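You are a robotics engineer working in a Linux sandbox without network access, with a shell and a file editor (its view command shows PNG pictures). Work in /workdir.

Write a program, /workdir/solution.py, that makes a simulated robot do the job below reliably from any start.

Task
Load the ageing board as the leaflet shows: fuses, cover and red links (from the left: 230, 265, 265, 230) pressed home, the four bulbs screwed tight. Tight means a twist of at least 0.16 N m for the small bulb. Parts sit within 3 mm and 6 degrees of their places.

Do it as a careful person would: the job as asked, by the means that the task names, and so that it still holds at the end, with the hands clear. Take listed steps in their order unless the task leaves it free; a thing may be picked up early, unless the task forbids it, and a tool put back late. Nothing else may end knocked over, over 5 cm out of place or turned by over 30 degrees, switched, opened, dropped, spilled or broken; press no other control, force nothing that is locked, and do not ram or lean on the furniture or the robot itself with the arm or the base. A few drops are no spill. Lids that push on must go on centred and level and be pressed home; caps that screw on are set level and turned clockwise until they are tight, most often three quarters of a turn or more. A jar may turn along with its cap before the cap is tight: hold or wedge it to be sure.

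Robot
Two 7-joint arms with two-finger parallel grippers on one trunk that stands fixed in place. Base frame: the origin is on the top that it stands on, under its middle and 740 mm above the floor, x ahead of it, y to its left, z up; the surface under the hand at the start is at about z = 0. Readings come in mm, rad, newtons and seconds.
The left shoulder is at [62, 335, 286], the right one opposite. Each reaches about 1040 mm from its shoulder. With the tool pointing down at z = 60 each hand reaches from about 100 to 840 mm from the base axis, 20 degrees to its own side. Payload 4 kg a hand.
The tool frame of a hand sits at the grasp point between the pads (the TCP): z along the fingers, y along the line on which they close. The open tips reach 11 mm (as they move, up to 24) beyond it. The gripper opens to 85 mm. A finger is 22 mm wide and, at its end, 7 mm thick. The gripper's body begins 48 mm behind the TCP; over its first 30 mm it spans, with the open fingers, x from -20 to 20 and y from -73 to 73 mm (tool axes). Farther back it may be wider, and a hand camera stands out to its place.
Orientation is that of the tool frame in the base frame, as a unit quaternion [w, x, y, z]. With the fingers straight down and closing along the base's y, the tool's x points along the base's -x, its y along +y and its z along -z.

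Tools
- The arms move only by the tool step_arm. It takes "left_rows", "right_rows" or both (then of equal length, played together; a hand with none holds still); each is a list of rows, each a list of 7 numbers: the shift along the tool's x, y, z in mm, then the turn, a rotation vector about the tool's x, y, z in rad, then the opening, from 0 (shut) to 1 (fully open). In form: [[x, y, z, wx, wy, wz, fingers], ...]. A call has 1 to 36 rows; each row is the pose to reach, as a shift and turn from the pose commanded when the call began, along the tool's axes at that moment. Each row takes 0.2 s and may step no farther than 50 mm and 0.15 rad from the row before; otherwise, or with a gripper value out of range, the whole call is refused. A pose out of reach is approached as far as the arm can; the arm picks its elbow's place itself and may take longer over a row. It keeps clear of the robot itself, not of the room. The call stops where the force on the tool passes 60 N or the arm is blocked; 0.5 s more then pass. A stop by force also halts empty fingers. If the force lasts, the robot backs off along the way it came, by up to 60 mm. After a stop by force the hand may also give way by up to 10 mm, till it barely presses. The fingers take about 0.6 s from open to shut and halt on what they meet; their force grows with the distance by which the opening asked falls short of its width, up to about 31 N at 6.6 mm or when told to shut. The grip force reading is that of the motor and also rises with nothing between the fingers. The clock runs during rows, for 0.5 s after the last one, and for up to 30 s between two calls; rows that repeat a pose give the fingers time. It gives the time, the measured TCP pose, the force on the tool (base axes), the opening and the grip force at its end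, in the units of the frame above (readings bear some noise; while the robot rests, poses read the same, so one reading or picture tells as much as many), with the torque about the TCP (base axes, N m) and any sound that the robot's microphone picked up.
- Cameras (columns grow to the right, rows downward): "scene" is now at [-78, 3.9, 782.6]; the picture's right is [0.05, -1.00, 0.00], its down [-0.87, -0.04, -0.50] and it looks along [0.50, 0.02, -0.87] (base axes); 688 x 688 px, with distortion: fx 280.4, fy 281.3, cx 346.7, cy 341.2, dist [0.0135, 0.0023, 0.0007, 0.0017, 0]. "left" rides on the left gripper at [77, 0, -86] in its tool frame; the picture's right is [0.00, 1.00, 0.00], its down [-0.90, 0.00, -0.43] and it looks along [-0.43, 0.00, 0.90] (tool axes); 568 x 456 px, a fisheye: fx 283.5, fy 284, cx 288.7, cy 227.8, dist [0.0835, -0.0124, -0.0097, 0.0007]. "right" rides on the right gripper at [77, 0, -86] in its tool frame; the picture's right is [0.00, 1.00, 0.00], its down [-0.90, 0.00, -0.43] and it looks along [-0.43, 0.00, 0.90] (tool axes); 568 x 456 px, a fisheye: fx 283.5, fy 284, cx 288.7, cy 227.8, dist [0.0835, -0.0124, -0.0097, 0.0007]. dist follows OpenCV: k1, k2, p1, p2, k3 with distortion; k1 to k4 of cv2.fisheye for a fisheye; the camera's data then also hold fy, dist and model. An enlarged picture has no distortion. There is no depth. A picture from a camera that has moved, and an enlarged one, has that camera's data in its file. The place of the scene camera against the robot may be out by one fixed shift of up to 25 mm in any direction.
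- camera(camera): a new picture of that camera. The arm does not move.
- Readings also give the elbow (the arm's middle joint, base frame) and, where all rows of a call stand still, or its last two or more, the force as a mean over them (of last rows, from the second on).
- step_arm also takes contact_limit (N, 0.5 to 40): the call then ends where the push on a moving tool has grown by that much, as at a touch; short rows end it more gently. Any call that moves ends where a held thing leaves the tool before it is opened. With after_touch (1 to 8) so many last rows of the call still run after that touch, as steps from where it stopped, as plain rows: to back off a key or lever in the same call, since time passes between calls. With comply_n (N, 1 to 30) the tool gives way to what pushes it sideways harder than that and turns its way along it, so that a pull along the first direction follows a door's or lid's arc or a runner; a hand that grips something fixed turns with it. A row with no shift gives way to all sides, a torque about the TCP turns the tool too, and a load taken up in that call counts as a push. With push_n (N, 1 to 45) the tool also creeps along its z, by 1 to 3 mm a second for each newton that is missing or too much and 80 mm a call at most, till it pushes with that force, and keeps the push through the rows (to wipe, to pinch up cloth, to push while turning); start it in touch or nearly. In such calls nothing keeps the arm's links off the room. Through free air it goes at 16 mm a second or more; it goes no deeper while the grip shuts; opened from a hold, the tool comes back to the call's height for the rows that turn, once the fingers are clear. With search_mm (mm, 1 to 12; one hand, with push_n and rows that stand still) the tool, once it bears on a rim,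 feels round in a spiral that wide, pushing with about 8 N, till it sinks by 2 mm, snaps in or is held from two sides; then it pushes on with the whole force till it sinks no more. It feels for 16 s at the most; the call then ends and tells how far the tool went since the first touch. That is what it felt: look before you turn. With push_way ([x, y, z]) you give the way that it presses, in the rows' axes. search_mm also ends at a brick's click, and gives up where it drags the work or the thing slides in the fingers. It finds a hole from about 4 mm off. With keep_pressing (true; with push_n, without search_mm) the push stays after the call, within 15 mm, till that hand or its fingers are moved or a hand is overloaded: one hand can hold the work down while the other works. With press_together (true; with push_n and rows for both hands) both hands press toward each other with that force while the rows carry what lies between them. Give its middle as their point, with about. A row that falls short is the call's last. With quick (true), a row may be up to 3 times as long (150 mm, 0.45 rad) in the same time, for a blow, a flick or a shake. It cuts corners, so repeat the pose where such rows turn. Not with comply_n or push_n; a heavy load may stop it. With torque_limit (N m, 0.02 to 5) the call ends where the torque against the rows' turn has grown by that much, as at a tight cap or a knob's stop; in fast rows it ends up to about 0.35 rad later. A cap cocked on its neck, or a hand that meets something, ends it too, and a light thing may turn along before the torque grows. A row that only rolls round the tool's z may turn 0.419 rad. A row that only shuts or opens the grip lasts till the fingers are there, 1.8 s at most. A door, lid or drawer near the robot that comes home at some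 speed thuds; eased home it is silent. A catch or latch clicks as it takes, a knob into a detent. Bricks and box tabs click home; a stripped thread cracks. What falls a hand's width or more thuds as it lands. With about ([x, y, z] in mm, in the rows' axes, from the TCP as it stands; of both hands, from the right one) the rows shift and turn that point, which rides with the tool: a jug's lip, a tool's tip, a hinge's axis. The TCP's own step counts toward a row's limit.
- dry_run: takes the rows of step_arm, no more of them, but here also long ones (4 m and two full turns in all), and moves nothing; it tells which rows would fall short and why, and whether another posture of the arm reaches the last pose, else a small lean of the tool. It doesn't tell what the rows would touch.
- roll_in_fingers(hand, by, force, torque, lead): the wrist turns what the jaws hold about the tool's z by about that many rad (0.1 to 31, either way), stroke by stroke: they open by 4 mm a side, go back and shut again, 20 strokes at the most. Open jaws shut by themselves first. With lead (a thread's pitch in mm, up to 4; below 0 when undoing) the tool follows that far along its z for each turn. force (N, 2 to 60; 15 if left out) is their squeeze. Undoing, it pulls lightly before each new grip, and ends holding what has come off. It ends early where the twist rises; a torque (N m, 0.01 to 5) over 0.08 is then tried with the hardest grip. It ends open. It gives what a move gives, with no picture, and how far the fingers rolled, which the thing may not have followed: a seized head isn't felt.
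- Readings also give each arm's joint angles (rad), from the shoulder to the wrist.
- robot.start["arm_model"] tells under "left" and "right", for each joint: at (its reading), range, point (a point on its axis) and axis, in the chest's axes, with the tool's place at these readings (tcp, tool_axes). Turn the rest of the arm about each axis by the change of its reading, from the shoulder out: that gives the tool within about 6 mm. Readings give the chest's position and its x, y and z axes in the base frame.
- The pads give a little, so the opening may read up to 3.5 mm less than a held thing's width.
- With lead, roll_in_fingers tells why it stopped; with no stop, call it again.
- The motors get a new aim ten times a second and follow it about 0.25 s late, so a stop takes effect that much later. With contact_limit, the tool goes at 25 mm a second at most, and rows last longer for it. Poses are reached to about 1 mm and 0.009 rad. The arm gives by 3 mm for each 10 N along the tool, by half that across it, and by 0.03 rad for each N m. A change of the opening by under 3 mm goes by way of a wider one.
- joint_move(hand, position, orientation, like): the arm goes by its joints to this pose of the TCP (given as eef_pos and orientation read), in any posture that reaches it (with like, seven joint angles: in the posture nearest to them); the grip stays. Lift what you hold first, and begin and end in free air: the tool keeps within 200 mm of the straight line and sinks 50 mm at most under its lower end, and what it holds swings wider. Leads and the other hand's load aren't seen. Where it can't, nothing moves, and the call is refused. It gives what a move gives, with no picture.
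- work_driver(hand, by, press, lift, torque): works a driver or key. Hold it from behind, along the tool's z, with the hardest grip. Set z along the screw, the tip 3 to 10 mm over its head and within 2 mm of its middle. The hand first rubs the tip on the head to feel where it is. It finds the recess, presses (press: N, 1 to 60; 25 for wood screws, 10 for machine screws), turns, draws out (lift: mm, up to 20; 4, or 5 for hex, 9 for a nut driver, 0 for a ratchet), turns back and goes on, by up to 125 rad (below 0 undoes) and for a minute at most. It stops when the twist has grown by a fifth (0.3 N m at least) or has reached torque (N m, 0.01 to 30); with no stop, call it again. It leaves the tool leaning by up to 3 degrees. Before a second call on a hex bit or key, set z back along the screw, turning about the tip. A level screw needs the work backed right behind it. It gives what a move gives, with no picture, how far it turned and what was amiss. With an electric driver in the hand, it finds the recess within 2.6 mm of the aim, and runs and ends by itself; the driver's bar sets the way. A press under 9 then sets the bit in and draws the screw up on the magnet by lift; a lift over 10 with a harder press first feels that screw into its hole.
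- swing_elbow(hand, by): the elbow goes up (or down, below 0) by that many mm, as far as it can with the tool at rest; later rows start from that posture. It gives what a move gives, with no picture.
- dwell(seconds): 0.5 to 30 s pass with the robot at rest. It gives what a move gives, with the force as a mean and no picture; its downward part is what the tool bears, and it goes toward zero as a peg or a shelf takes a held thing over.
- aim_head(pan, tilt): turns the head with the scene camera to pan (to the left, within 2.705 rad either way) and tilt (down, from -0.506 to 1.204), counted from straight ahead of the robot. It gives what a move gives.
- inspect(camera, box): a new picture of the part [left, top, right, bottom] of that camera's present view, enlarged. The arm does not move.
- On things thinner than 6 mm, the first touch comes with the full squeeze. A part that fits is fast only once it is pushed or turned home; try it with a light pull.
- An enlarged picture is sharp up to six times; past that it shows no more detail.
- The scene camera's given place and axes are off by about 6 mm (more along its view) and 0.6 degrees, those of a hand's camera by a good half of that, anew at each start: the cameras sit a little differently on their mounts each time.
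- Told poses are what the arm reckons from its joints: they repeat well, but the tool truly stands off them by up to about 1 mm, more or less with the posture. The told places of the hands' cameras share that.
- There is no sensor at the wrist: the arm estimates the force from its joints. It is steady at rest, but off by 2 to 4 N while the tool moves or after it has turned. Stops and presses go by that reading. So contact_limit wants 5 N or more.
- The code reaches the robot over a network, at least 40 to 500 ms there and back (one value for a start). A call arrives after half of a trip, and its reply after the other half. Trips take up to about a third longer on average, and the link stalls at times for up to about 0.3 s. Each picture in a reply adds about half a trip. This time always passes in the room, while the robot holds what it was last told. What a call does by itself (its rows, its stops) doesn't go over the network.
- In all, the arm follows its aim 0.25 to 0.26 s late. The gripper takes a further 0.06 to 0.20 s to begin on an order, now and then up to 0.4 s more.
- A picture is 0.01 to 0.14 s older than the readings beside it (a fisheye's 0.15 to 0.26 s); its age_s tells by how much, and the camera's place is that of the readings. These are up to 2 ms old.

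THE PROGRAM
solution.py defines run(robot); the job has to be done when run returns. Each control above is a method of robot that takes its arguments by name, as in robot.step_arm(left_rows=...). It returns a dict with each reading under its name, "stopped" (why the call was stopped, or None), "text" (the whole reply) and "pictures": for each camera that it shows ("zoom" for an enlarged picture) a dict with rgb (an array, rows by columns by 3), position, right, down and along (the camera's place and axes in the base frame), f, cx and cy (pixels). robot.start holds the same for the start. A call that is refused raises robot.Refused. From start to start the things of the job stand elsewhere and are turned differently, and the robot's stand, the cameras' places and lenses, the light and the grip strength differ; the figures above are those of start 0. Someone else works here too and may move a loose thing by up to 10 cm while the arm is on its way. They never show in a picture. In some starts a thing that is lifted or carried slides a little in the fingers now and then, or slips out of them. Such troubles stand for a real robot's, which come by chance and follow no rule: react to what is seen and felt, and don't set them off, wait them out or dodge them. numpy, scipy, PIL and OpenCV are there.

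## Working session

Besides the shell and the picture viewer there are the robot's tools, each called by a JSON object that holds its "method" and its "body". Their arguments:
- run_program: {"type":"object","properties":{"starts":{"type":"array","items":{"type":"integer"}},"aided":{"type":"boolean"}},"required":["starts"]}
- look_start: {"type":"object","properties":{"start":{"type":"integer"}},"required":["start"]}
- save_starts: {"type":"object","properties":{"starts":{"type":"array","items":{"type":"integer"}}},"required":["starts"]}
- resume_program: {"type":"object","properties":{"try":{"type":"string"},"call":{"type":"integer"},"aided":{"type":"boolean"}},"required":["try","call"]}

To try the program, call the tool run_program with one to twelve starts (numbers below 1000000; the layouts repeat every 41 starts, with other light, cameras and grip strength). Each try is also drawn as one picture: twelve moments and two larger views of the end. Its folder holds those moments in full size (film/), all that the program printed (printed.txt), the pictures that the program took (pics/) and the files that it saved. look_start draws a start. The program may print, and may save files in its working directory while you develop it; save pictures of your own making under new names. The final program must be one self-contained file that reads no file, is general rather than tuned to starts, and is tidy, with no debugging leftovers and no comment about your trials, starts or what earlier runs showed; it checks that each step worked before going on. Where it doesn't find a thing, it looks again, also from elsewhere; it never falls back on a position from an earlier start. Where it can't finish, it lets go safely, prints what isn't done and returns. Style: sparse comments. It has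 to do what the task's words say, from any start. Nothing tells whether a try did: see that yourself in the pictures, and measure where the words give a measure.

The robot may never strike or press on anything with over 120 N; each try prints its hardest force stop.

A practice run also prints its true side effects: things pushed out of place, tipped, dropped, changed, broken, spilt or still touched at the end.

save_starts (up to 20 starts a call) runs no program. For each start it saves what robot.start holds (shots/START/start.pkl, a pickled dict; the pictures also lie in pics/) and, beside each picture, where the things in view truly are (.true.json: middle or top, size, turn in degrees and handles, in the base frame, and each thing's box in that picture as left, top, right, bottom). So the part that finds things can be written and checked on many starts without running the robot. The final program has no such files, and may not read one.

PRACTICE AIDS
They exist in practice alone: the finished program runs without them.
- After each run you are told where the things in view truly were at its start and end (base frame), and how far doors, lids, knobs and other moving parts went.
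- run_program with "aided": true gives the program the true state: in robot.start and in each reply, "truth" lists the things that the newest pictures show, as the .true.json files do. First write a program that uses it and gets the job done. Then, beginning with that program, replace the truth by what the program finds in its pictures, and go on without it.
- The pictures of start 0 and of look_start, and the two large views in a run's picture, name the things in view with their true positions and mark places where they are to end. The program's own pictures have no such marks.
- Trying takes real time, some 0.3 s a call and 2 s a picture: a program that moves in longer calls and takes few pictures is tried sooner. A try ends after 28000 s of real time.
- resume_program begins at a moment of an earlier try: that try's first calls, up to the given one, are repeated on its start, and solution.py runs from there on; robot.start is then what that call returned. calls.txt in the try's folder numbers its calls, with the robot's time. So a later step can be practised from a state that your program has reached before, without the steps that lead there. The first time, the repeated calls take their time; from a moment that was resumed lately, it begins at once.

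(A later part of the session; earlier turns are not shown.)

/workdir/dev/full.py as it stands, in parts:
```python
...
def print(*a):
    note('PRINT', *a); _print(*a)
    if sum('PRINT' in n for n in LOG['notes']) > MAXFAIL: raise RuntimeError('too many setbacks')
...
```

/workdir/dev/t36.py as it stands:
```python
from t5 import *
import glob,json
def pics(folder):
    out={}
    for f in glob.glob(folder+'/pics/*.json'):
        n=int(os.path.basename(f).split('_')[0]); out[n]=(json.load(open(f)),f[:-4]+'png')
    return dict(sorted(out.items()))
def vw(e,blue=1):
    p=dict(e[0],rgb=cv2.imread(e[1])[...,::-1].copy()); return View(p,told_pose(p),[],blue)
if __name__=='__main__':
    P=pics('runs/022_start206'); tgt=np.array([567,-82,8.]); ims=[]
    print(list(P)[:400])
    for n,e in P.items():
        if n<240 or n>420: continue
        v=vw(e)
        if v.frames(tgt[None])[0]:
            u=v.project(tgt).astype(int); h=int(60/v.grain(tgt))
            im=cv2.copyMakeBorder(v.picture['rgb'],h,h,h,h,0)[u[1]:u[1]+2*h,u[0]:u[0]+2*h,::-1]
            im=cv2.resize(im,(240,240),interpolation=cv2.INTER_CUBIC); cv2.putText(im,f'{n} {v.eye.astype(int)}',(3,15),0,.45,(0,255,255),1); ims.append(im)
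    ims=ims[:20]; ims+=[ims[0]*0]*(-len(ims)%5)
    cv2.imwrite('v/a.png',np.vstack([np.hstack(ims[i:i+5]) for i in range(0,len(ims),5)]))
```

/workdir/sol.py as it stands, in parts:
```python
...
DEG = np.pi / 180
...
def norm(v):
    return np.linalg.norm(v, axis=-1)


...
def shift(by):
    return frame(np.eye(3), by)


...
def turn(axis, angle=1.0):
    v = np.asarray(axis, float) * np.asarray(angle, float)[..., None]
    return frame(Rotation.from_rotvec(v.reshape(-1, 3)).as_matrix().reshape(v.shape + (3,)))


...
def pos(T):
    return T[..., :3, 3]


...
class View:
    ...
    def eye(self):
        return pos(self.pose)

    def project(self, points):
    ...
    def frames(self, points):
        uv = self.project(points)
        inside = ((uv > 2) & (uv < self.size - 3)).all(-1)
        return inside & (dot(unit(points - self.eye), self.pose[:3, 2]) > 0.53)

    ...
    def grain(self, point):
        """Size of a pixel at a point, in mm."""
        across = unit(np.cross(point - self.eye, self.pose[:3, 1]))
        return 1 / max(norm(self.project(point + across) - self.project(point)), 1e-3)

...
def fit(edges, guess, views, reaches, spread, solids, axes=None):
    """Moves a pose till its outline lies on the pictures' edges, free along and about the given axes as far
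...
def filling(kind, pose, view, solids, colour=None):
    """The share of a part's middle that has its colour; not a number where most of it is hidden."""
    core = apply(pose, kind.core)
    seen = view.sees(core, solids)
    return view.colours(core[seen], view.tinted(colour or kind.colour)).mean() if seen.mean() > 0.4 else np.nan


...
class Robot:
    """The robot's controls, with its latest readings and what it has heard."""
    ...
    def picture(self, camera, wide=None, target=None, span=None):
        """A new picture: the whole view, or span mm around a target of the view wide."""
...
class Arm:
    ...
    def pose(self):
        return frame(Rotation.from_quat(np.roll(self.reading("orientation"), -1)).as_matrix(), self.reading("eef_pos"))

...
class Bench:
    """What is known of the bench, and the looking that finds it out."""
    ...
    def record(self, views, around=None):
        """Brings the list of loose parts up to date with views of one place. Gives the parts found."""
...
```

View /workdir/runs/023_start222/film.png

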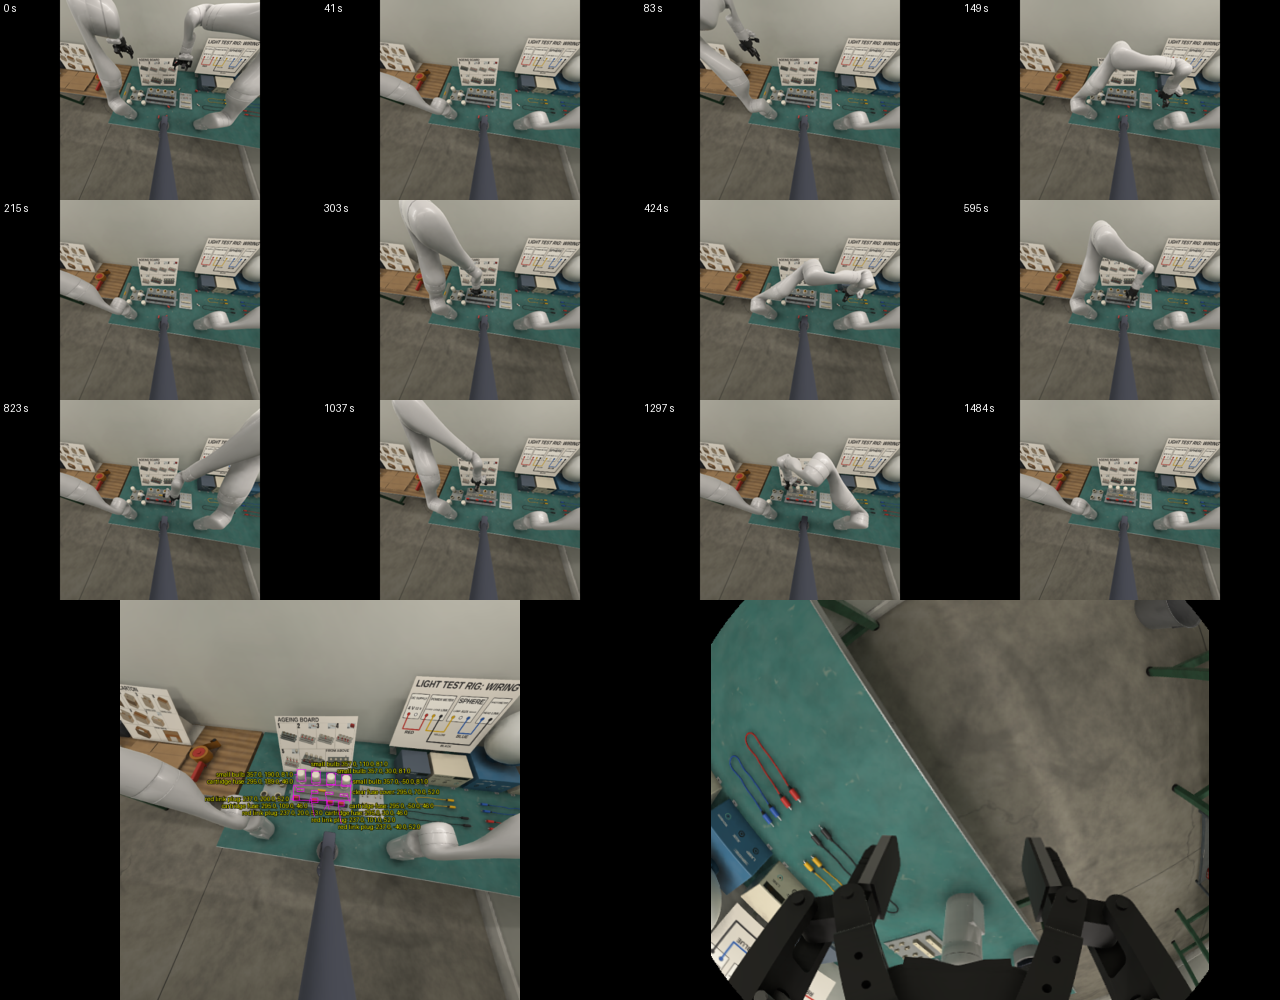

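```bash
cd /workdir; cmp solution.py runs/023_start222/solution.py && echo same; grep -n "#" solution.py | grep -v -- "-----" | cut -c1-170; grep -n -i "^import\|^from\|open(\|trial\|earlier run\|debug" solution.py
```

```text
same
109:# A solid is a row: its pose, three half sizes and a radius that rounds it about its z.
192:# Colour weights that are higher inside an edge than outside it; PALE takes any contrast.
256:# The rig's frame: on the bench under the middle of the fuse strip, y along it toward channel 1.
624:# A face is where pads can bear: a frame with y along the closing line, the width, and half sizes along x and z.
626:# A grip's tool is the tool's pose in the frame of the held part; its aim is that pose before the fingers shut.
671:# A part's frame is at the middle of its coloured piece, with the rig's axes once the part is seated.
672:# rests: how it may lie on the bench; steady: those of them in which it stays when put down;
673:# holders: where it can be parked upright; twins: turns that leave it the same; righting: grips that roll it out of
674:# some of its rests; entry, lodge and brought: heights over its seat at which it meets the board, at which
675:# it is let go, and down to which the fingers need room.
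886:GIVE = 0.4  # mm by which the arm yields to a newton
1113:        if norm((pos(goal) - pos(self.pose))[:2]) > 100:  # stay over things that may have been moved
1158:        time.sleep(0.5)  # pictures lag behind the readings
1387:SLACKS = 16, 10, 6, 4, 24  # by how much the fingers may be opened beyond a part's width
1388:DEAD_END = 20.0  # cost of a place from which a part has to be moved once more
1390:# Poses to which a part may be brought, each with the cost of what is then still to be done.
1664:        # The pads centre the part, so what it seems to be off between them is the camera's error.
6:import collections
7:import contextlib
8:import functools
9:import itertools
10:import time
12:import cv2
13:import numpy as np
14:from scipy.spatial.transform import Rotation
```

{"method": "run_program", "body": {"starts": [223,224,225,226,227,228,229,230,231,232,233,234]}}

```text
start 223: the program ran to its end; ended at 1391 s after 429 calls; force stops 0; side effects: none; picture: runs/024_start223/film.png
truly, at the start (base frame, mm): cartridge fuse middle [365.0, -285.0, 5.0], turned 174.0 degrees; cartridge fuse middle [237.0, -416.0, 11.0], turned 15.0 degrees; cartridge fuse middle [357.0, -338.0, 9.0], turned -14.0 degrees; cartridge fuse middle [425.0, -390.0, 5.0], turned 19.0 degrees; red link plug middle [278.0, -504.0, 19.0], turned -72.0 degrees; red link plug middle [77.0, -59.0, 19.0], turned 163.0 degrees; red link plug middle [113.0, -265.0, 19.0], turned 142.0 degrees; red link plug middle [438.0, -347.0, 19.0], turned 106.0 degrees; small bulb middle [-1.0, 197.0, 43.0], turned 32.0 degrees; small bulb middle [128.0, 84.0, 43.0], turned -129.0 degrees; small bulb middle [294.0, 198.0, 49.0], turned 138.0 degrees; small bulb middle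 [304.0, 113.0, 43.0], turned -107.0 degrees; clear fuse cover middle [331.0, 354.0, 20.0], turned -161.0 degrees; ageing leaflet middle [559.0, -49.0, 133.0], turned -93.0 degrees; yellow lead middle [295.0, -681.0, 3.0]
truly, at the end (base frame, mm): cartridge fuse middle [245.0, -200.0, 46.0], turned 90.0 degrees; cartridge fuse middle [245.0, 40.0, 46.0], turned 90.0 degrees; cartridge fuse middle [245.0, -39.0, 46.0], turned 90.0 degrees; cartridge fuse middle [245.0, -119.0, 46.0], turned 90.0 degrees; red link plug middle [187.0, -49.0, 52.0], turned 90.0 degrees; red link plug middle [187.0, -129.0, 53.0], turned 90.0 degrees; red link plug middle [187.0, -191.0, 52.0], turned 90.0 degrees; red link plug middle [187.0, 50.0, 52.0], turned -90.0 degrees; small bulb middle [307.0, -200.0, 81.0], turned -57.0 degrees; small bulb middle [307.0, -120.0, 81.0], turned 19.0 degrees; small bulb middle [307.0, -40.0, 81.0], turned -173.0 degrees; small bulb middle [307.0, 40.0, 81.0], turned 23.0 degrees; clear fuse cover middle [245.0, -80.0, 52.0], turned 90.0 degrees
truly, parts that move: brown carton right wall turns from 90 (shut) to 0 (open) degrees: 2 at the start, 2 to 2 on the way, 2 at the end; brown carton back wall turns from 90 (shut) to 0 (open) degrees: 178 at the start, 178 to 178 on the way, 178 at the end; brown carton right top flap turns from 90 (shut) to 0 (open) degrees: -0 at the start, -0 to -0 on the way, -0 at the end
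the board is loaded

start 224: the program ran to its end; ended at 1883 s after 526 calls; force stops 0; side effects: none; picture: runs/024_start224/film.png
truly, at the start (base frame, mm): cartridge fuse middle [351.0, -113.0, 5.0], turned -156.0 degrees; cartridge fuse middle [299.0, -280.0, 11.0], turned 92.0 degrees; cartridge fuse middle [495.0, -189.0, 5.0], turned 163.0 degrees; cartridge fuse middle [463.0, -245.0, 5.0], turned -46.0 degrees; red link plug middle [287.0, -131.0, 9.0], turned 170.0 degrees; red link plug middle [405.0, -120.0, 19.0], turned 80.0 degrees; red link plug middle [244.0, -348.0, 19.0], turned -102.0 degrees; red link plug middle [177.0, 42.0, 19.0], turned 173.0 degrees; small bulb middle [135.0, 443.0, 43.0], turned -110.0 degrees; small bulb middle [248.0, 310.0, 49.0], turned -40.0 degrees; small bulb middle [332.0, 429.0, 43.0], turned -95.0 degrees; small bulb middle [332.0, 310.0, 49.0], turned 60.0 degrees; clear fuse cover middle [426.0, 529.0, 20.0], turned -78.0 degrees; ageing leaflet middle [549.0, 71.0, 133.0], turned -91.0 degrees
truly, at the end (base frame, mm): cartridge fuse middle [295.0, -51.0, 46.0], turned -90.0 degrees; cartridge fuse middle [295.0, 30.0, 46.0], turned 90.0 degrees; cartridge fuse middle [295.0, 191.0, 46.0], turned -90.0 degrees; cartridge fuse middle [295.0, 111.0, 46.0], turned -90.0 degrees; red link plug middle [237.0, 21.0, 52.0], turned 90.0 degrees; red link plug middle [237.0, 100.0, 52.0], turned 90.0 degrees; red link plug middle [237.0, -40.0, 53.0], turned -90.0 degrees; red link plug middle [237.0, 199.0, 52.0], turned 90.0 degrees; small bulb middle [357.0, -50.0, 81.0], turned 31.0 degrees; small bulb middle [357.0, 190.0, 81.0], turned 68.0 degrees; small bulb middle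 [357.0, 110.0, 81.0], turned 35.0 degrees; small bulb middle [357.0, 30.0, 81.0], turned -154.0 degrees; clear fuse cover middle [295.0, 70.0, 52.0], turned 90.0 degrees
fuse: it is not where it was
link: the fingers met something
link: the grip is not right
bulb: it is not where it was
the board is loaded

start 225: the program ran to its end; ended at 1419 s after 428 calls; force stops 0; side effects: none; picture: runs/024_start225/film.png
truly, at the start (base frame, mm): cartridge fuse middle [375.0, -193.0, 5.0], turned 2.0 degrees; cartridge fuse middle [232.0, -418.0, 5.0], turned -64.0 degrees; cartridge fuse middle [379.0, -299.0, 5.0], turned -55.0 degrees; cartridge fuse middle [471.0, -256.0, 5.0], turned -25.0 degrees; red link plug middle [259.0, -304.0, 13.0], turned 57.0 degrees; red link plug middle [297.0, -452.0, 19.0], turned -13.0 degrees; red link plug middle [125.0, 18.0, 19.0], turned 90.0 degrees; red link plug middle [11.0, -163.0, 19.0], turned -172.0 degrees; small bulb middle [198.0, 290.0, 49.0], turned -90.0 degrees; small bulb middle [71.0, 127.0, 43.0], turned -145.0 degrees; small bulb middle [282.0, 290.0, 49.0], turned 10.0 degrees; small bulb middle [288.0, 159.0, 43.0], turned 13.0 degrees; clear fuse cover middle [365.0, 441.0, 20.0], turned 20.0 degrees; ageing leaflet middle [463.0, 77.0, 133.0], turned -87.0 degrees
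truly, at the end (base frame, mm): cartridge fuse middle [245.0, 11.0, 46.0], turned 90.0 degrees; cartridge fuse middle [245.0, -150.0, 46.0], turned -90.0 degrees; cartridge fuse middle [245.0, -69.0, 46.0], turned -90.0 degrees; cartridge fuse middle [245.0, 91.0, 46.0], turned -90.0 degrees; red link plug middle [187.0, -141.0, 52.0], turned -90.0 degrees; red link plug middle [187.0, -79.0, 52.0], turned 90.0 degrees; red link plug middle [187.0, 0.0, 52.0], turned 90.0 degrees; red link plug middle [187.0, 100.0, 53.0], turned 90.0 degrees; small bulb middle [307.0, 90.0, 81.0], turned 164.0 degrees; small bulb middle [307.0, 10.0, 81.0], turned 14.0 degrees; small bulb middle [307.0, -70.0, 81.0], turned 174.0 degrees; small bulb middle [307.0, -150.0, 81.0], turned 74.0 degrees; clear fuse cover middle [245.0, -30.0, 52.0], turned -90.0 degrees
truly, parts that move: brown carton right wall turns from 90 (shut) to 0 (open) degrees: 2 at the start, 2 to 2 on the way, 2 at the end; brown carton right bottom flap turns from 90 (shut) to 0 (open) degrees: -0 at the start, -0 to -0 on the way, -0 at the end; brown carton back bottom flap turns from 90 (shut) to 0 (open) degrees: 0 at the start, 0 to 0 on the way, 0 at the end
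link: there is no clear way
link: the grip is not right
the board is loaded

start 226: the program ran to its end; ended at 1221 s after 375 calls; force stops 0; side effects: none; picture: runs/024_start226/film.png
truly, at the start (base frame, mm): cartridge fuse middle [288.0, -284.0, 9.0], turned 82.0 degrees; cartridge fuse middle [226.0, -489.0, 5.0], turned 18.0 degrees; cartridge fuse middle [348.0, -259.0, 5.0], turned -11.0 degrees; cartridge fuse middle [448.0, -263.0, 5.0], turned -118.0 degrees; red link plug middle [255.0, -513.0, 19.0], turned -83.0 degrees; red link plug middle [199.0, -306.0, 25.0], turned 103.0 degrees; red link plug middle [549.0, -337.0, 19.0], turned -140.0 degrees; red link plug middle [92.0, -135.0, 19.0], turned -117.0 degrees; small bulb middle [146.0, 281.0, 43.0], turned -161.0 degrees; small bulb middle [186.0, 112.0, 43.0], turned -144.0 degrees; small bulb middle [365.0, 293.0, 43.0], turned 93.0 degrees; small bulb middle [282.0, 160.0, 49.0], turned 60.0 degrees; clear fuse cover middle [314.0, 389.0, 20.0], turned -174.0 degrees; ageing leaflet middle [502.0, 29.0, 133.0], turned -95.0 degrees
truly, at the end (base frame, mm): cartridge fuse middle [245.0, 40.0, 46.0], turned 90.0 degrees; cartridge fuse middle [245.0, -40.0, 46.0], turned 90.0 degrees; cartridge fuse middle [245.0, -121.0, 46.0], turned -90.0 degrees; cartridge fuse middle [245.0, -200.0, 46.0], turned -90.0 degrees; red link plug middle [187.0, -49.0, 52.0], turned 90.0 degrees; red link plug middle [187.0, 49.0, 52.0], turned 90.0 degrees; red link plug middle [187.0, -129.0, 52.0], turned -90.0 degrees; red link plug middle [187.0, -190.0, 52.0], turned -90.0 degrees; small bulb middle [307.0, 40.0, 81.0], turned 36.0 degrees; small bulb middle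 [307.0, -40.0, 81.0], turned 43.0 degrees; small bulb middle [307.0, -120.0, 81.0], turned -100.0 degrees; small bulb middle [307.0, -200.0, 81.0], turned -84.0 degrees; clear fuse cover middle [245.0, -80.0, 52.0], turned 90.0 degrees
truly, parts that move: brown carton right wall turns from 90 (shut) to 0 (open) degrees: 2 at the start, 2 to 2 on the way, 2 at the end; brown carton right top flap turns from 90 (shut) to 0 (open) degrees: -0 at the start, -0 to -0 on the way, -0 at the end; brown carton back bottom flap turns from 90 (shut) to 0 (open) degrees: 0 at the start, 0 to 0 on the way, 0 at the end
the board is loaded

start 227: the program ran to its end; ended at 6019 s after 1515 calls; force stops 0; side effects: none; picture: runs/024_start227/film.png
truly, at the start (base frame, mm): cartridge fuse middle [314.0, -291.0, 11.0], turned -77.0 degrees; cartridge fuse middle [172.0, -441.0, 5.0], turned -121.0 degrees; cartridge fuse middle [430.0, -296.0, 5.0], turned 72.0 degrees; cartridge fuse middle [355.0, -294.0, 11.0], turned -101.0 degrees; red link plug middle [181.0, -166.0, 19.0], turned -69.0 degrees; red link plug middle [524.0, -286.0, 19.0], turned -97.0 degrees; red link plug middle [176.0, -33.0, 7.0], turned 33.0 degrees; red link plug middle [95.0, -65.0, 19.0], turned 4.0 degrees; small bulb middle [87.0, 230.0, 43.0], turned 81.0 degrees; small bulb middle [161.0, 172.0, 43.0], turned 8.0 degrees; small bulb middle [339.0, 243.0, 49.0], turned 160.0 degrees; small bulb middle [345.0, 159.0, 43.0], turned -28.0 degrees; clear fuse cover middle [399.0, 422.0, 20.0], turned -167.0 degrees; ageing leaflet middle [581.0, -7.0, 133.0], turned -103.0 degrees
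truly, at the end (base frame, mm): cartridge fuse middle [295.0, 90.0, 46.0], turned -90.0 degrees; cartridge fuse middle [172.0, -441.0, 5.0], turned -121.0 degrees; cartridge fuse middle [295.0, -71.0, 46.0], turned 90.0 degrees; cartridge fuse middle [295.0, 9.0, 46.0], turned -90.0 degrees; red link plug middle [181.0, -166.0, 19.0], turned -69.0 degrees; red link plug middle [524.0, -286.0, 19.0], turned -97.0 degrees; red link plug middle [176.0, -33.0, 7.0], turned 33.0 degrees; red link plug middle [95.0, -65.0, 19.0], turned 4.0 degrees; small bulb middle [87.0, 230.0, 43.0], turned 81.0 degrees; small bulb middle [161.0, 172.0, 43.0], turned 8.0 degrees; small bulb middle [339.0, 243.0, 49.0], turned 160.0 degrees; small bulb middle [345.0, 159.0, 43.0], turned -28.0 degrees; clear fuse cover middle [399.0, 422.0, 20.0], turned -167.0 degrees
truly, parts that move: brown carton right wall turns from 90 (shut) to 0 (open) degrees: 2 at the start, 2 to 2 on the way, 2 at the end; brown carton right top flap turns from 90 (shut) to 0 (open) degrees: -0 at the start, -0 to -0 on the way, -0 at the end; brown carton back bottom flap turns from 90 (shut) to 0 (open) degrees: 0 at the start, 0 to 0 on the way, 0 at the end
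fuse: none is found
fuse: none is found
fuse: none is found
fuse: none is found
fuse: none is found
fuse: none is found
fuse: none is found
fuse: none is found
fuse: none is found
fuse: none is found
fuse: none is found
fuse: none is found
fuse: none is found
fuse: none is found
fuse: none is found
fuse: none is found
fuse: none is found
fuse: none is found
fuse: none is found
fuse: none is found
fuse: none is found
fuse: none is found
fuse: none is found
fuse: none is found
fuse: none is found
fuse: none is found
fuse: none is found
not done: 1 x fuse, 1 x cover, 4 x link, 4 x bulb

start 228: the program ran to its end; ended at 1171 s after 386 calls; force stops 0; side effects: none; picture: runs/024_start228/film.png
truly, at the start (base frame, mm): cartridge fuse middle [284.0, -171.0, 8.0], turned 92.0 degrees; cartridge fuse middle [317.0, -230.0, 11.0], turned 33.0 degrees; cartridge fuse middle [417.0, -180.0, 5.0], turned -147.0 degrees; cartridge fuse middle [464.0, -235.0, 5.0], turned 134.0 degrees; red link plug middle [410.0, -1.0, 19.0], turned -120.0 degrees; red link plug middle [68.0, -243.0, 19.0], turned -67.0 degrees; red link plug middle [348.0, -168.0, 19.0], turned 73.0 degrees; red link plug middle [119.0, -153.0, 19.0], turned 73.0 degrees; small bulb middle [101.0, 173.0, 43.0], turned 117.0 degrees; small bulb middle [248.0, 260.0, 49.0], turned -40.0 degrees; small bulb middle [287.0, 341.0, 49.0], turned 9.0 degrees; small bulb middle [332.0, 260.0, 49.0], turned 60.0 degrees; clear fuse cover middle [371.0, 434.0, 20.0], turned -178.0 degrees; ageing leaflet middle [571.0, 88.0, 133.0], turned -86.0 degrees
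truly, at the end (base frame, mm): cartridge fuse middle [295.0, 139.0, 46.0], turned 90.0 degrees; cartridge fuse middle [295.0, -100.0, 46.0], turned 90.0 degrees; cartridge fuse middle [295.0, 59.0, 46.0], turned 90.0 degrees; cartridge fuse middle [295.0, -19.0, 46.0], turned 90.0 degrees; red link plug middle [237.0, -29.0, 52.0], turned -90.0 degrees; red link plug middle [237.0, -90.0, 52.0], turned -90.0 degrees; red link plug middle [237.0, 51.0, 52.0], turned 90.0 degrees; red link plug middle [237.0, 150.0, 52.0], turned 90.0 degrees; small bulb middle [357.0, -100.0, 81.0], turned -100.0 degrees; small bulb middle [357.0, 140.0, 81.0], turned 15.0 degrees; small bulb middle [357.0, 60.0, 81.0], turned 158.0 degrees; small bulb middle [357.0, -20.0, 81.0], turned -129.0 degrees; clear fuse cover middle [295.0, 20.0, 52.0], turned 90.0 degrees
cover: it is not where it was
the board is loaded

start 229: the program ran to its end; ended at 1314 s after 450 calls; force stops 0; side effects: none; picture: runs/024_start229/film.png
truly, at the start (base frame, mm): cartridge fuse middle [237.0, 16.0, 10.0], turned -124.0 degrees; cartridge fuse middle [256.0, -63.0, 11.0], turned 110.0 degrees; cartridge fuse middle [321.0, 7.0, 13.0], turned 99.0 degrees; cartridge fuse middle [396.0, -66.0, 5.0], turned 111.0 degrees; red link plug middle [70.0, 131.0, 19.0], turned 142.0 degrees; red link plug middle [389.0, 31.0, 19.0], turned 143.0 degrees; red link plug middle [363.0, 155.0, 19.0], turned -85.0 degrees; red link plug middle [237.0, -145.0, 15.0], turned 150.0 degrees; small bulb middle [74.0, 548.0, 43.0], turned -66.0 degrees; small bulb middle [219.0, 511.0, 49.0], turned -85.0 degrees; small bulb middle [251.0, 586.0, 23.0], turned -105.0 degrees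; small bulb middle [285.0, 409.0, 43.0], turned -71.0 degrees; clear fuse cover middle [366.0, 647.0, 20.0], turned -7.0 degrees; ageing leaflet middle [527.0, 110.0, 133.0], turned -89.0 degrees
truly, at the end (base frame, mm): cartridge fuse middle [245.0, 100.0, 46.0], turned -90.0 degrees; cartridge fuse middle [245.0, 180.0, 46.0], turned 90.0 degrees; cartridge fuse middle [245.0, 259.0, 46.0], turned 90.0 degrees; cartridge fuse middle [245.0, 341.0, 46.0], turned 90.0 degrees; red link plug middle [187.0, 250.0, 52.0], turned 90.0 degrees; red link plug middle [187.0, 170.0, 53.0], turned -90.0 degrees; red link plug middle [187.0, 349.0, 52.0], turned -90.0 degrees; red link plug middle [187.0, 110.0, 52.0], turned -90.0 degrees; small bulb middle [307.0, 180.0, 81.0], turned 11.0 degrees; small bulb middle [307.0, 340.0, 81.0], turned 9.0 degrees; small bulb middle [307.0, 260.0, 81.0], turned 171.0 degrees; small bulb middle [307.0, 100.0, 81.0], turned 23.0 degrees; clear fuse cover middle [245.0, 220.0, 52.0], turned -90.0 degrees
the board is loaded

start 230: the program ran to its end; ended at 1761 s after 512 calls; force stops 0; side effects: none; picture: runs/024_start230/film.png
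truly, at the start (base frame, mm): cartridge fuse middle [341.0, -246.0, 11.0], turned 139.0 degrees; cartridge fuse middle [291.0, -381.0, 10.0], turned 108.0 degrees; cartridge fuse middle [413.0, -242.0, 5.0], turned -75.0 degrees; cartridge fuse middle [482.0, -409.0, 5.0], turned 2.0 degrees; red link plug middle [324.0, -452.0, 19.0], turned 131.0 degrees; red link plug middle [117.0, -244.0, 19.0], turned 69.0 degrees; red link plug middle [361.0, -280.0, 18.0], turned 13.0 degrees; red link plug middle [430.0, -129.0, 7.0], turned 108.0 degrees; small bulb middle [42.0, 216.0, 43.0], turned -179.0 degrees; small bulb middle [152.0, 169.0, 43.0], turned 20.0 degrees; small bulb middle [247.0, 290.0, 49.0], turned -81.0 degrees; small bulb middle [235.0, 165.0, 21.0], turned -111.0 degrees; clear fuse cover middle [385.0, 398.0, 20.0], turned 6.0 degrees; ageing leaflet middle [571.0, -150.0, 133.0], turned -92.0 degrees
truly, at the end (base frame, mm): cartridge fuse middle [295.0, 9.0, 46.0], turned 90.0 degrees; cartridge fuse middle [295.0, -150.0, 46.0], turned -90.0 degrees; cartridge fuse middle [295.0, 90.0, 46.0], turned -90.0 degrees; cartridge fuse middle [295.0, -71.0, 46.0], turned -90.0 degrees; red link plug middle [237.0, -80.0, 52.0], turned -90.0 degrees; red link plug middle [237.0, 0.0, 52.0], turned 90.0 degrees; red link plug middle [237.0, -140.0, 52.0], turned 90.0 degrees; red link plug middle [237.0, 100.0, 52.0], turned -90.0 degrees; small bulb middle [357.0, -150.0, 81.0], turned 25.0 degrees; small bulb middle [357.0, 90.0, 81.0], turned -175.0 degrees; small bulb middle [357.0, 10.0, 81.0], turned 30.0 degrees; small bulb middle [357.0, -70.0, 81.0], turned -23.0 degrees; clear fuse cover middle [295.0, -30.0, 52.0], turned -90.0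 degrees
truly, parts that move: brown carton right wall turns from 90 (shut) to 0 (open) degrees: 2 at the start, 2 to 2 on the way, 2 at the end; brown carton back wall turns from 90 (shut) to 0 (open) degrees: 178 at the start, 178 to 178 on the way, 178 at the end; brown carton right bottom flap turns from 90 (shut) to 0 (open) degrees: -0 at the start, -0 to -0 on the way, -0 at the end; brown carton back bottom flap turns from 90 (shut) to 0 (open) degrees: 0 at the start, 0 to 0 on the way, 0 at the end
link: the grip is not right
the board is loaded

start 231: the program ran to its end; ended at 1657 s after 511 calls; force stops 0; side effects: none; picture: runs/024_start231/film.png
truly, at the start (base frame, mm): cartridge fuse middle [212.0, -306.0, 11.0], turned 85.0 degrees; cartridge fuse middle [262.0, -331.0, 11.0], turned -98.0 degrees; cartridge fuse middle [327.0, -282.0, 5.0], turned -168.0 degrees; cartridge fuse middle [452.0, -361.0, 5.0], turned 41.0 degrees; red link plug middle [109.0, -31.0, 19.0], turned 108.0 degrees; red link plug middle [256.0, -510.0, 19.0], turned 144.0 degrees; red link plug middle [389.0, -292.0, 19.0], turned -71.0 degrees; red link plug middle [347.0, -330.0, 12.0], turned 167.0 degrees; small bulb middle [44.0, 177.0, 43.0], turned -30.0 degrees; small bulb middle [80.0, 66.0, 43.0], turned 47.0 degrees; small bulb middle [239.0, 240.0, 49.0], turned 107.0 degrees; small bulb middle [208.0, 119.0, 20.0], turned 92.0 degrees; clear fuse cover middle [288.0, 325.0, 20.0], turned 0.0 degrees; ageing leaflet middle [516.0, -29.0, 133.0], turned -99.0 degrees; yellow lead middle [295.0, -681.0, 3.0]
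truly, at the end (base frame, mm): cartridge fuse middle [245.0, -121.0, 46.0], turned 90.0 degrees; cartridge fuse middle [245.0, 39.0, 46.0], turned -90.0 degrees; cartridge fuse middle [245.0, -39.0, 46.0], turned -90.0 degrees; cartridge fuse middle [245.0, -201.0, 46.0], turned 90.0 degrees; red link plug middle [187.0, 49.0, 52.0], turned 90.0 degrees; red link plug middle [187.0, -49.0, 52.0], turned -90.0 degrees; red link plug middle [187.0, -130.0, 52.0], turned -90.0 degrees; red link plug middle [187.0, -191.0, 52.0], turned -90.0 degrees; small bulb middle [307.0, -40.0, 81.0], turned 5.0 degrees; small bulb middle [307.0, -120.0, 81.0], turned 140.0 degrees; small bulb middle [307.0, 40.0, 81.0], turned -35.0 degrees; small bulb middle [307.0, -200.0, 81.0], turned -174.0 degrees; clear fuse cover middle [245.0, -80.0, 52.0], turned -90.0 degrees
truly, parts that move: brown carton right bottom flap turns from 90 (shut) to 0 (open) degrees: -0 at the start, -0 to -0 on the way, -0 at the end; brown carton back bottom flap turns from 90 (shut) to 0 (open) degrees: 0 at the start, 0 to 0 on the way, 0 at the end
fuse: it is not where it was
link: the grip is not right
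link: it slipped in the fingers
the board is loaded

start 232: the program ran to its end; ended at 1123 s after 362 calls; force stops 0; side effects: none; picture: runs/024_start232/film.png
truly, at the start (base frame, mm): cartridge fuse middle [336.0, -296.0, 11.0], turned -48.0 degrees; cartridge fuse middle [396.0, -481.0, 5.0], turned -114.0 degrees; cartridge fuse middle [417.0, -273.0, 5.0], turned -78.0 degrees; cartridge fuse middle [435.0, -403.0, 5.0], turned -64.0 degrees; red link plug middle [463.0, -72.0, 19.0], turned 112.0 degrees; red link plug middle [473.0, -239.0, 19.0], turned -86.0 degrees; red link plug middle [117.0, -99.0, 19.0], turned 102.0 degrees; red link plug middle [76.0, -212.0, 19.0], turned -123.0 degrees; small bulb middle [248.0, 240.0, 49.0], turned -90.0 degrees; small bulb middle [131.0, 151.0, 43.0], turned -95.0 degrees; small bulb middle [332.0, 240.0, 49.0], turned 10.0 degrees; small bulb middle [270.0, 116.0, 43.0], turned 154.0 degrees; clear fuse cover middle [376.0, 330.0, 20.0], turned 8.0 degrees; ageing leaflet middle [607.0, -81.0, 133.0], turned -94.0 degrees
truly, at the end (base frame, mm): cartridge fuse middle [295.0, -39.0, 46.0], turned -90.0 degrees; cartridge fuse middle [295.0, -201.0, 46.0], turned -90.0 degrees; cartridge fuse middle [295.0, 41.0, 46.0], turned -90.0 degrees; cartridge fuse middle [295.0, -120.0, 46.0], turned -90.0 degrees; red link plug middle [237.0, -191.0, 52.0], turned 90.0 degrees; red link plug middle [237.0, -49.0, 52.0], turned -90.0 degrees; red link plug middle [237.0, 49.0, 52.0], turned 90.0 degrees; red link plug middle [237.0, -129.0, 52.0], turned -90.0 degrees; small bulb middle [357.0, -40.0, 81.0], turned 48.0 degrees; small bulb middle [357.0, -200.0, 81.0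], turned 82.0 degrees; small bulb middle [357.0, 40.0, 81.0], turned -88.0 degrees; small bulb middle [357.0, -120.0, 81.0], turned 75.0 degrees; clear fuse cover middle [295.0, -80.0, 52.0], turned -90.0 degrees
truly, parts that move: brown carton right wall turns from 90 (shut) to 0 (open) degrees: 2 at the start, 2 to 2 on the way, 2 at the end; brown carton right bottom flap turns from 90 (shut) to 0 (open) degrees: -0 at the start, -0 to -0 on the way, -0 at the end
fuse: it is not where it was
the board is loaded

start 233: the program ran to its end; ended at 1516 s after 437 calls; force stops 0; side effects: none; picture: runs/024_start233/film.png
truly, at the start (base frame, mm): cartridge fuse middle [250.0, -127.0, 5.0], turned -150.0 degrees; cartridge fuse middle [264.0, -274.0, 11.0], turned 128.0 degrees; cartridge fuse middle [317.0, -176.0, 11.0], turned -2.0 degrees; cartridge fuse middle [388.0, -227.0, 11.0], turned 138.0 degrees; red link plug middle [191.0, -100.0, 19.0], turned 86.0 degrees; red link plug middle [234.0, -182.0, 26.0], turned -145.0 degrees; red link plug middle [43.0, -217.0, 19.0], turned 166.0 degrees; red link plug middle [93.0, -4.0, 19.0], turned 120.0 degrees; small bulb middle [210.0, 408.0, 43.0], turned 101.0 degrees; small bulb middle [248.0, 310.0, 49.0], turned -40.0 degrees; small bulb middle [310.0, 477.0, 23.0], turned -10.0 degrees; small bulb middle [342.0, 342.0, 49.0], turned 54.0 degrees; clear fuse cover middle [497.0, 514.0, 20.0], turned -1.0 degrees; ageing leaflet middle [600.0, -21.0, 133.0], turned -98.0 degrees
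truly, at the end (base frame, mm): cartridge fuse middle [295.0, -51.0, 46.0], turned -90.0 degrees; cartridge fuse middle [295.0, 29.0, 46.0], turned -90.0 degrees; cartridge fuse middle [295.0, 190.0, 46.0], turned -90.0 degrees; cartridge fuse middle [295.0, 110.0, 46.0], turned -90.0 degrees; red link plug middle [237.0, -40.0, 53.0], turned 90.0 degrees; red link plug middle [237.0, 199.0, 52.0], turned 90.0 degrees; red link plug middle [237.0, 101.0, 52.0], turned 90.0 degrees; red link plug middle [237.0, 21.0, 52.0], turned 90.0 degrees; small bulb middle [357.0, 190.0, 81.0], turned -87.0 degrees; small bulb middle [357.0, 30.0, 81.0], turned 22.0 degrees; small bulb middle [357.0, -50.0, 81.0], turned 24.0 degrees; small bulb middle [357.0, 110.0, 81.0], turned 166.0 degrees; clear fuse cover middle [295.0, 70.0, 52.0], turned -90.0 degrees
cover: it slipped out of the fingers
bulb: it is not where it was
the board is loaded

start 234: the program ran to its end; ended at 1341 s after 429 calls; force stops 0; side effects: none; picture: runs/024_start234/film.png
truly, at the start (base frame, mm): cartridge fuse middle [261.0, -286.0, 11.0], turned -91.0 degrees; cartridge fuse middle [256.0, -348.0, 11.0], turned -106.0 degrees; cartridge fuse middle [470.0, -154.0, 5.0], turned 82.0 degrees; cartridge fuse middle [439.0, -355.0, 5.0], turned -41.0 degrees; red link plug middle [140.0, -15.0, 19.0], turned 96.0 degrees; red link plug middle [173.0, -376.0, 15.0], turned 1.0 degrees; red link plug middle [135.0, -94.0, 19.0], turned -72.0 degrees; red link plug middle [162.0, -216.0, 19.0], turned -160.0 degrees; small bulb middle [248.0, 290.0, 49.0], turned -90.0 degrees; small bulb middle [129.0, 145.0, 43.0], turned -117.0 degrees; small bulb middle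 [447.0, 280.0, 43.0], turned -105.0 degrees; small bulb middle [290.0, 195.0, 49.0], turned 134.0 degrees; clear fuse cover middle [280.0, 383.0, 20.0], turned -6.0 degrees; ageing leaflet middle [612.0, -39.0, 133.0], turned -85.0 degrees
truly, at the end (base frame, mm): cartridge fuse middle [295.0, -150.0, 46.0], turned -90.0 degrees; cartridge fuse middle [295.0, 10.0, 46.0], turned -90.0 degrees; cartridge fuse middle [295.0, 91.0, 46.0], turned 90.0 degrees; cartridge fuse middle [295.0, -69.0, 46.0], turned -90.0 degrees; red link plug middle [237.0, -140.0, 53.0], turned 90.0 degrees; red link plug middle [237.0, 99.0, 52.0], turned -90.0 degrees; red link plug middle [237.0, 1.0, 52.0], turned -90.0 degrees; red link plug middle [237.0, -80.0, 52.0], turned 90.0 degrees; small bulb middle [357.0, -70.0, 81.0], turned 120.0 degrees; small bulb middle [357.0, 10.0, 81.0], turned 85.0 degrees; small bulb middle [357.0, -150.0, 81.0], turned 62.0 degrees; small bulb middle [357.0, 90.0, 81.0], turned -51.0 degrees; clear fuse cover middle [295.0, -30.0, 52.0], turned -90.0 degrees
truly, parts that move: brown carton right wall turns from 90 (shut) to 0 (open) degrees: 2 at the start, 2 to 2 on the way, 2 at the end; brown carton right bottom flap turns from 90 (shut) to 0 (open) degrees: -0 at the start, -0 to -0 on the way, -0 at the end; brown carton back bottom flap turns from 90 (shut) to 0 (open) degrees: 0 at the start, 0 to 0 on the way, 0 at the end
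fuse: it is not where it was
the board is loaded
```

```bash
cd /workdir; cat > dev/t41.py <<'E'
from t36 import *
P=pics('runs/024_start227'); tgt=np.array([172,-441,5.]); ims=[]; seen=[]
for n,e in P.items():
    if n>600: break
    v=vw(e)
    if v.frames(tgt[None])[0]:
        key=np.r_[v.eye,300*v.pose[:3,2]]
        if any(norm(key-s)<15 for s in seen): continue
        seen.append(key)
        u=v.project(tgt).astype(int); h=int(50/v.grain(tgt))
        im=cv2.copyMakeBorder(v.picture['rgb'],h,h,h,h,0)[u[1]:u[1]+2*h,u[0]:u[0]+2*h,::-1]
        im=cv2.resize(im,(200,200),interpolation=cv2.INTER_CUBIC); cv2.putText(im,f'{n} {v.eye.astype(int)}',(3,15),0,.42,(0,255,255),1); ims.append(im)
print(len(ims)); ims=ims[:18]; ims+=[ims[0]*0]*(-len(ims)%6)
cv2.imwrite('v/a.png',np.vstack([np.hstack(ims[i:i+6]) for i in range(0,len(ims),6)]))
E
python3 dev/t41.py; grep -n -A8 "^def redness\|^def white_balance" sol.py
```

```text
24
392:def redness(c):
393-    other = np.maximum(c[..., 1], c[..., 2])
394-    return ramp((c[..., 0] - other) / (c[..., 0] + other + 10), 0.08, 0.22) * (1 - yellowness(c))
395-
396-
397-def yellowness(c):
398-    return ramp((c[..., 1] - c[..., 2]) / (c[..., 0] + 20), 0.15, 0.3) * (c[..., 0] > c[..., 1])
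399-
400-
--
427:def white_balance(views, rig):
428-    """The gain of blue with which the board and the tray show their own greys."""
429-    greys = [([[-30, y, 32] for y in range(-150, 151, 10)], -0.06), ([[5, y, 6] for y in range(-335, -220, 8)], -0.01)]
430-    casts = []
431-    for view, (points, grey) in itertools.product(views, greys):
432-        points = apply(rig, points)
433-        colours = view.colours(points[view.sees(points, placed(rig, RIG))]) / [1, 1, view.blue]
434-        casts.extend(warmth(colours[colours.max(1) < 245]) - grey)
435-    return np.exp(1.07 * np.median([0, *casts]))
```

View /workdir/v/a.png

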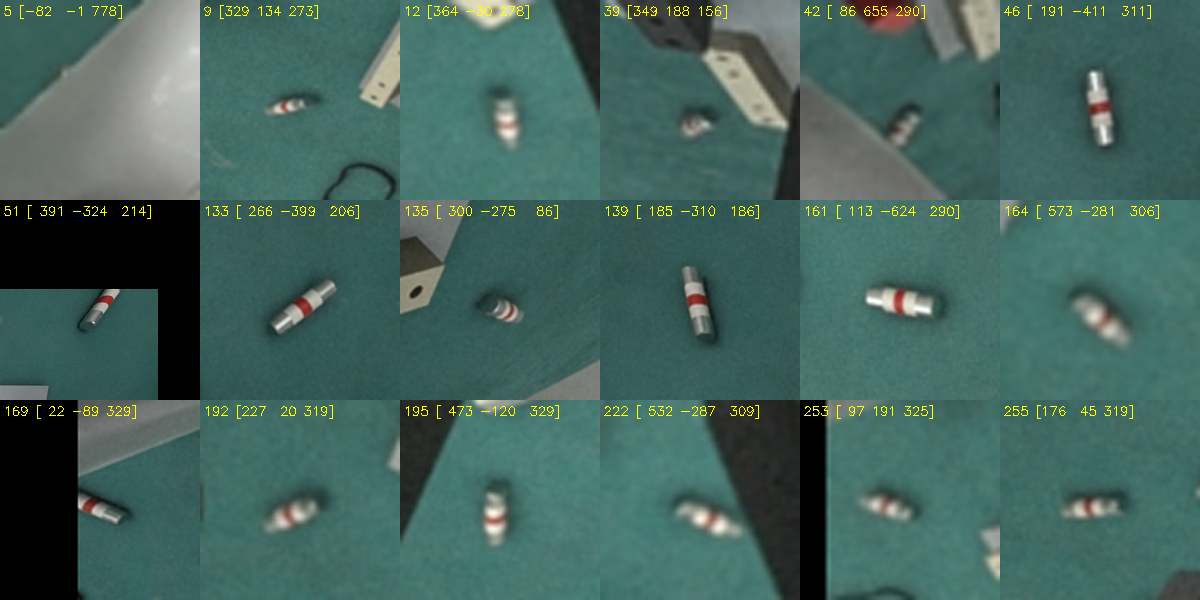

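```bash
cd /workdir && cat > dev/t42.py <<'E'
from t36 import *
import sol
P=pics('runs/024_start227'); tgt=np.array([172,-441,5.])
b=Bench(Robot(R)); b.rig=shift([295,-30,0]); b.leaflet=shift([581,-7,0])@turn(Z,-13*DEG)
_m=sol.measure
def m(k,g,views,solids):
    p=_m(k,g,views,solids)
    if k is Fuse and norm(pos(p.pose)-tgt)<40: print('   measure',pos(p.pose).round(1),round(p.agree,2),p.sure,'fit',fit(k.outline,p.pose,views,(1.5,1.2),[1,1,0,0,0,.03],solids)[1].round(2),'fill',np.round([filling(k,p.pose,v,solids) for v in views],2))
    return p
sol.measure=m
for ns in ([46],[161],[133],[135],[139],[133,135],[133,139],[133,135,139]):
    b.loose=[]; print(ns,[(p.kind.name,pos(p.pose).round(1),round(p.agree,2)) for p in b.record([vw(P[n]) for n in ns],tgt) if norm(pos(p.pose)-tgt)<40])
print([(n,np.int32(e[0]['position']).tolist()) for n,e in P.items() if abs(norm(np.array(e[0]['position'])-tgt)-225)<12][:24])
E
python3 dev/t42.py; sed -n '/^def fit(/,/^def rig_guesses/p' sol.py | head -60
```

```text
   measure [ 175.2 -439.1    5.2] 0.79 False fit [0.79] fill [1.]
   measure [ 175.4 -439.1    5.2] 0.69 False fit [0.69] fill [1.]
[46] [('fuse', array([ 175.2, -439.1,    5.2]), np.float64(0.79))]
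   measure [ 171.8 -442.     5.1] 0.76 False fit [0.74] fill [1.]
   measure [ 171.5 -441.7    5.1] 0.62 False fit [0.6] fill [1.]
[161] [('fuse', array([ 171.8, -442. ,    5.1]), np.float64(0.76))]
   measure [ 170.5 -438.2    5.2] 0.68 False fit [0.7] fill [1.]
   measure [ 170.5 -438.1    5.2] 0.7 False fit [0.7] fill [1.]
[133] [('fuse', array([ 170.5, -438.2,    5.2]), np.float64(0.68))]
[135] []
   measure [ 174.7 -441.2    5.2] 0.72 False fit [0.75] fill [1.]
   measure [ 174.6 -441.2    5.2] 0.78 False fit [0.72] fill [1.]
[139] [('fuse', array([ 174.6, -441.2,    5.2]), np.float64(0.78))]
   measure [ 172.2 -437.     9.7] 0.16 True fit [0.66 0.78] fill [1.  0.2]
   measure [ 171.9 -436.9    8.3] 0.35 True fit [0.68 0.67] fill [1.   0.01]
[133, 135] []
   measure [ 174.5 -436.8   11.6] 0.4 True fit [0.62 0.81] fill [1. 1.]
   measure [ 174.4 -436.9   11.5] 0.37 True fit [0.7  0.81] fill [1. 1.]
   measure [ 174.5 -436.7   11.7] 0.34 True fit [0.62 0.81] fill [1. 1.]
   measure [ 174.6 -436.6   11.7] 0.44 True fit [0.68 0.72] fill [1. 1.]
[133, 139] []
   measure [ 173.8 -436.8   10.6] 0.17 True fit [0.7  0.69 0.64] fill [1.   0.37 1.  ]
   measure [ 173.8 -436.3   10.9] 0.22 True fit [0.7  0.66 0.67] fill [1.   0.39 1.  ]
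   measure [ 172.9 -436.7   10.1] 0.18 True fit [0.65 0.69 0.55] fill [1.   0.25 1.  ]
   measure [ 174.5 -435.9   12.1] 0.28 True fit [0.68 0.7  0.79] fill [1.   0.26 1.  ]
[133, 135, 139] []
[(133, [266, -399, 206]), (135, [300, -275, 86]), (139, [185, -310, 186])]
def fit(edges, guess, views, reaches, spread, solids, axes=None):
    """Moves a pose till its outline lies on the pictures' edges, free along and about the given axes as far
    as spread says; of several cameras each may be a little off. Gives the pose and, per view, the share
    of the outline that agrees."""
    def moved(v):
        return pivot @ twist(v[:6]) @ inv(pivot) @ guess

    def as_seen(v):
        return shift((rays @ v[6:].reshape(-1, 3, 1))[..., 0]) @ moved(v)

    def errors(v):
        return misfit(matches, inv(np.array([view.pose for view in views])) @ as_seen(v))

    pivot = frame(np.eye(3) if axes is None else axes[:3, :3], pos(guess))
    rays = np.array([swing(Z, unit(view.eye - pos(guess)))[:3, :3] for view in views])
    spread = np.r_[spread, np.tile([0.7, 0.7, 3], len(views)) * (len(views) > 1)]
    change = np.zeros(len(spread))
    for reach in reaches:
        matches = [match(edges, pose, view, reach, solids) for view, pose in zip(views, as_seen(change))]
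        grains = [view.grain(apply(guess, m[0].mean(0))) if len(m[0]) else 1 for view, m in zip(views, matches)]
        counts = [len(m[0]) for m in matches]
        noise, weight = np.repeat(0.15 + 0.5 * np.array(grains), counts), np.concatenate([m[2] for m in matches])
        change = adjust(errors, weight, noise, spread, change)
    agree = (abs(errors(change)) < 2 * noise) * (weight > 0)
    return moved(change), np.array([a.mean() if len(a) > 7 else np.nan for a in np.split(agree, np.cumsum(counts)[:-1])])


def rig_guesses(view, screens, step=6, cells=145):
```

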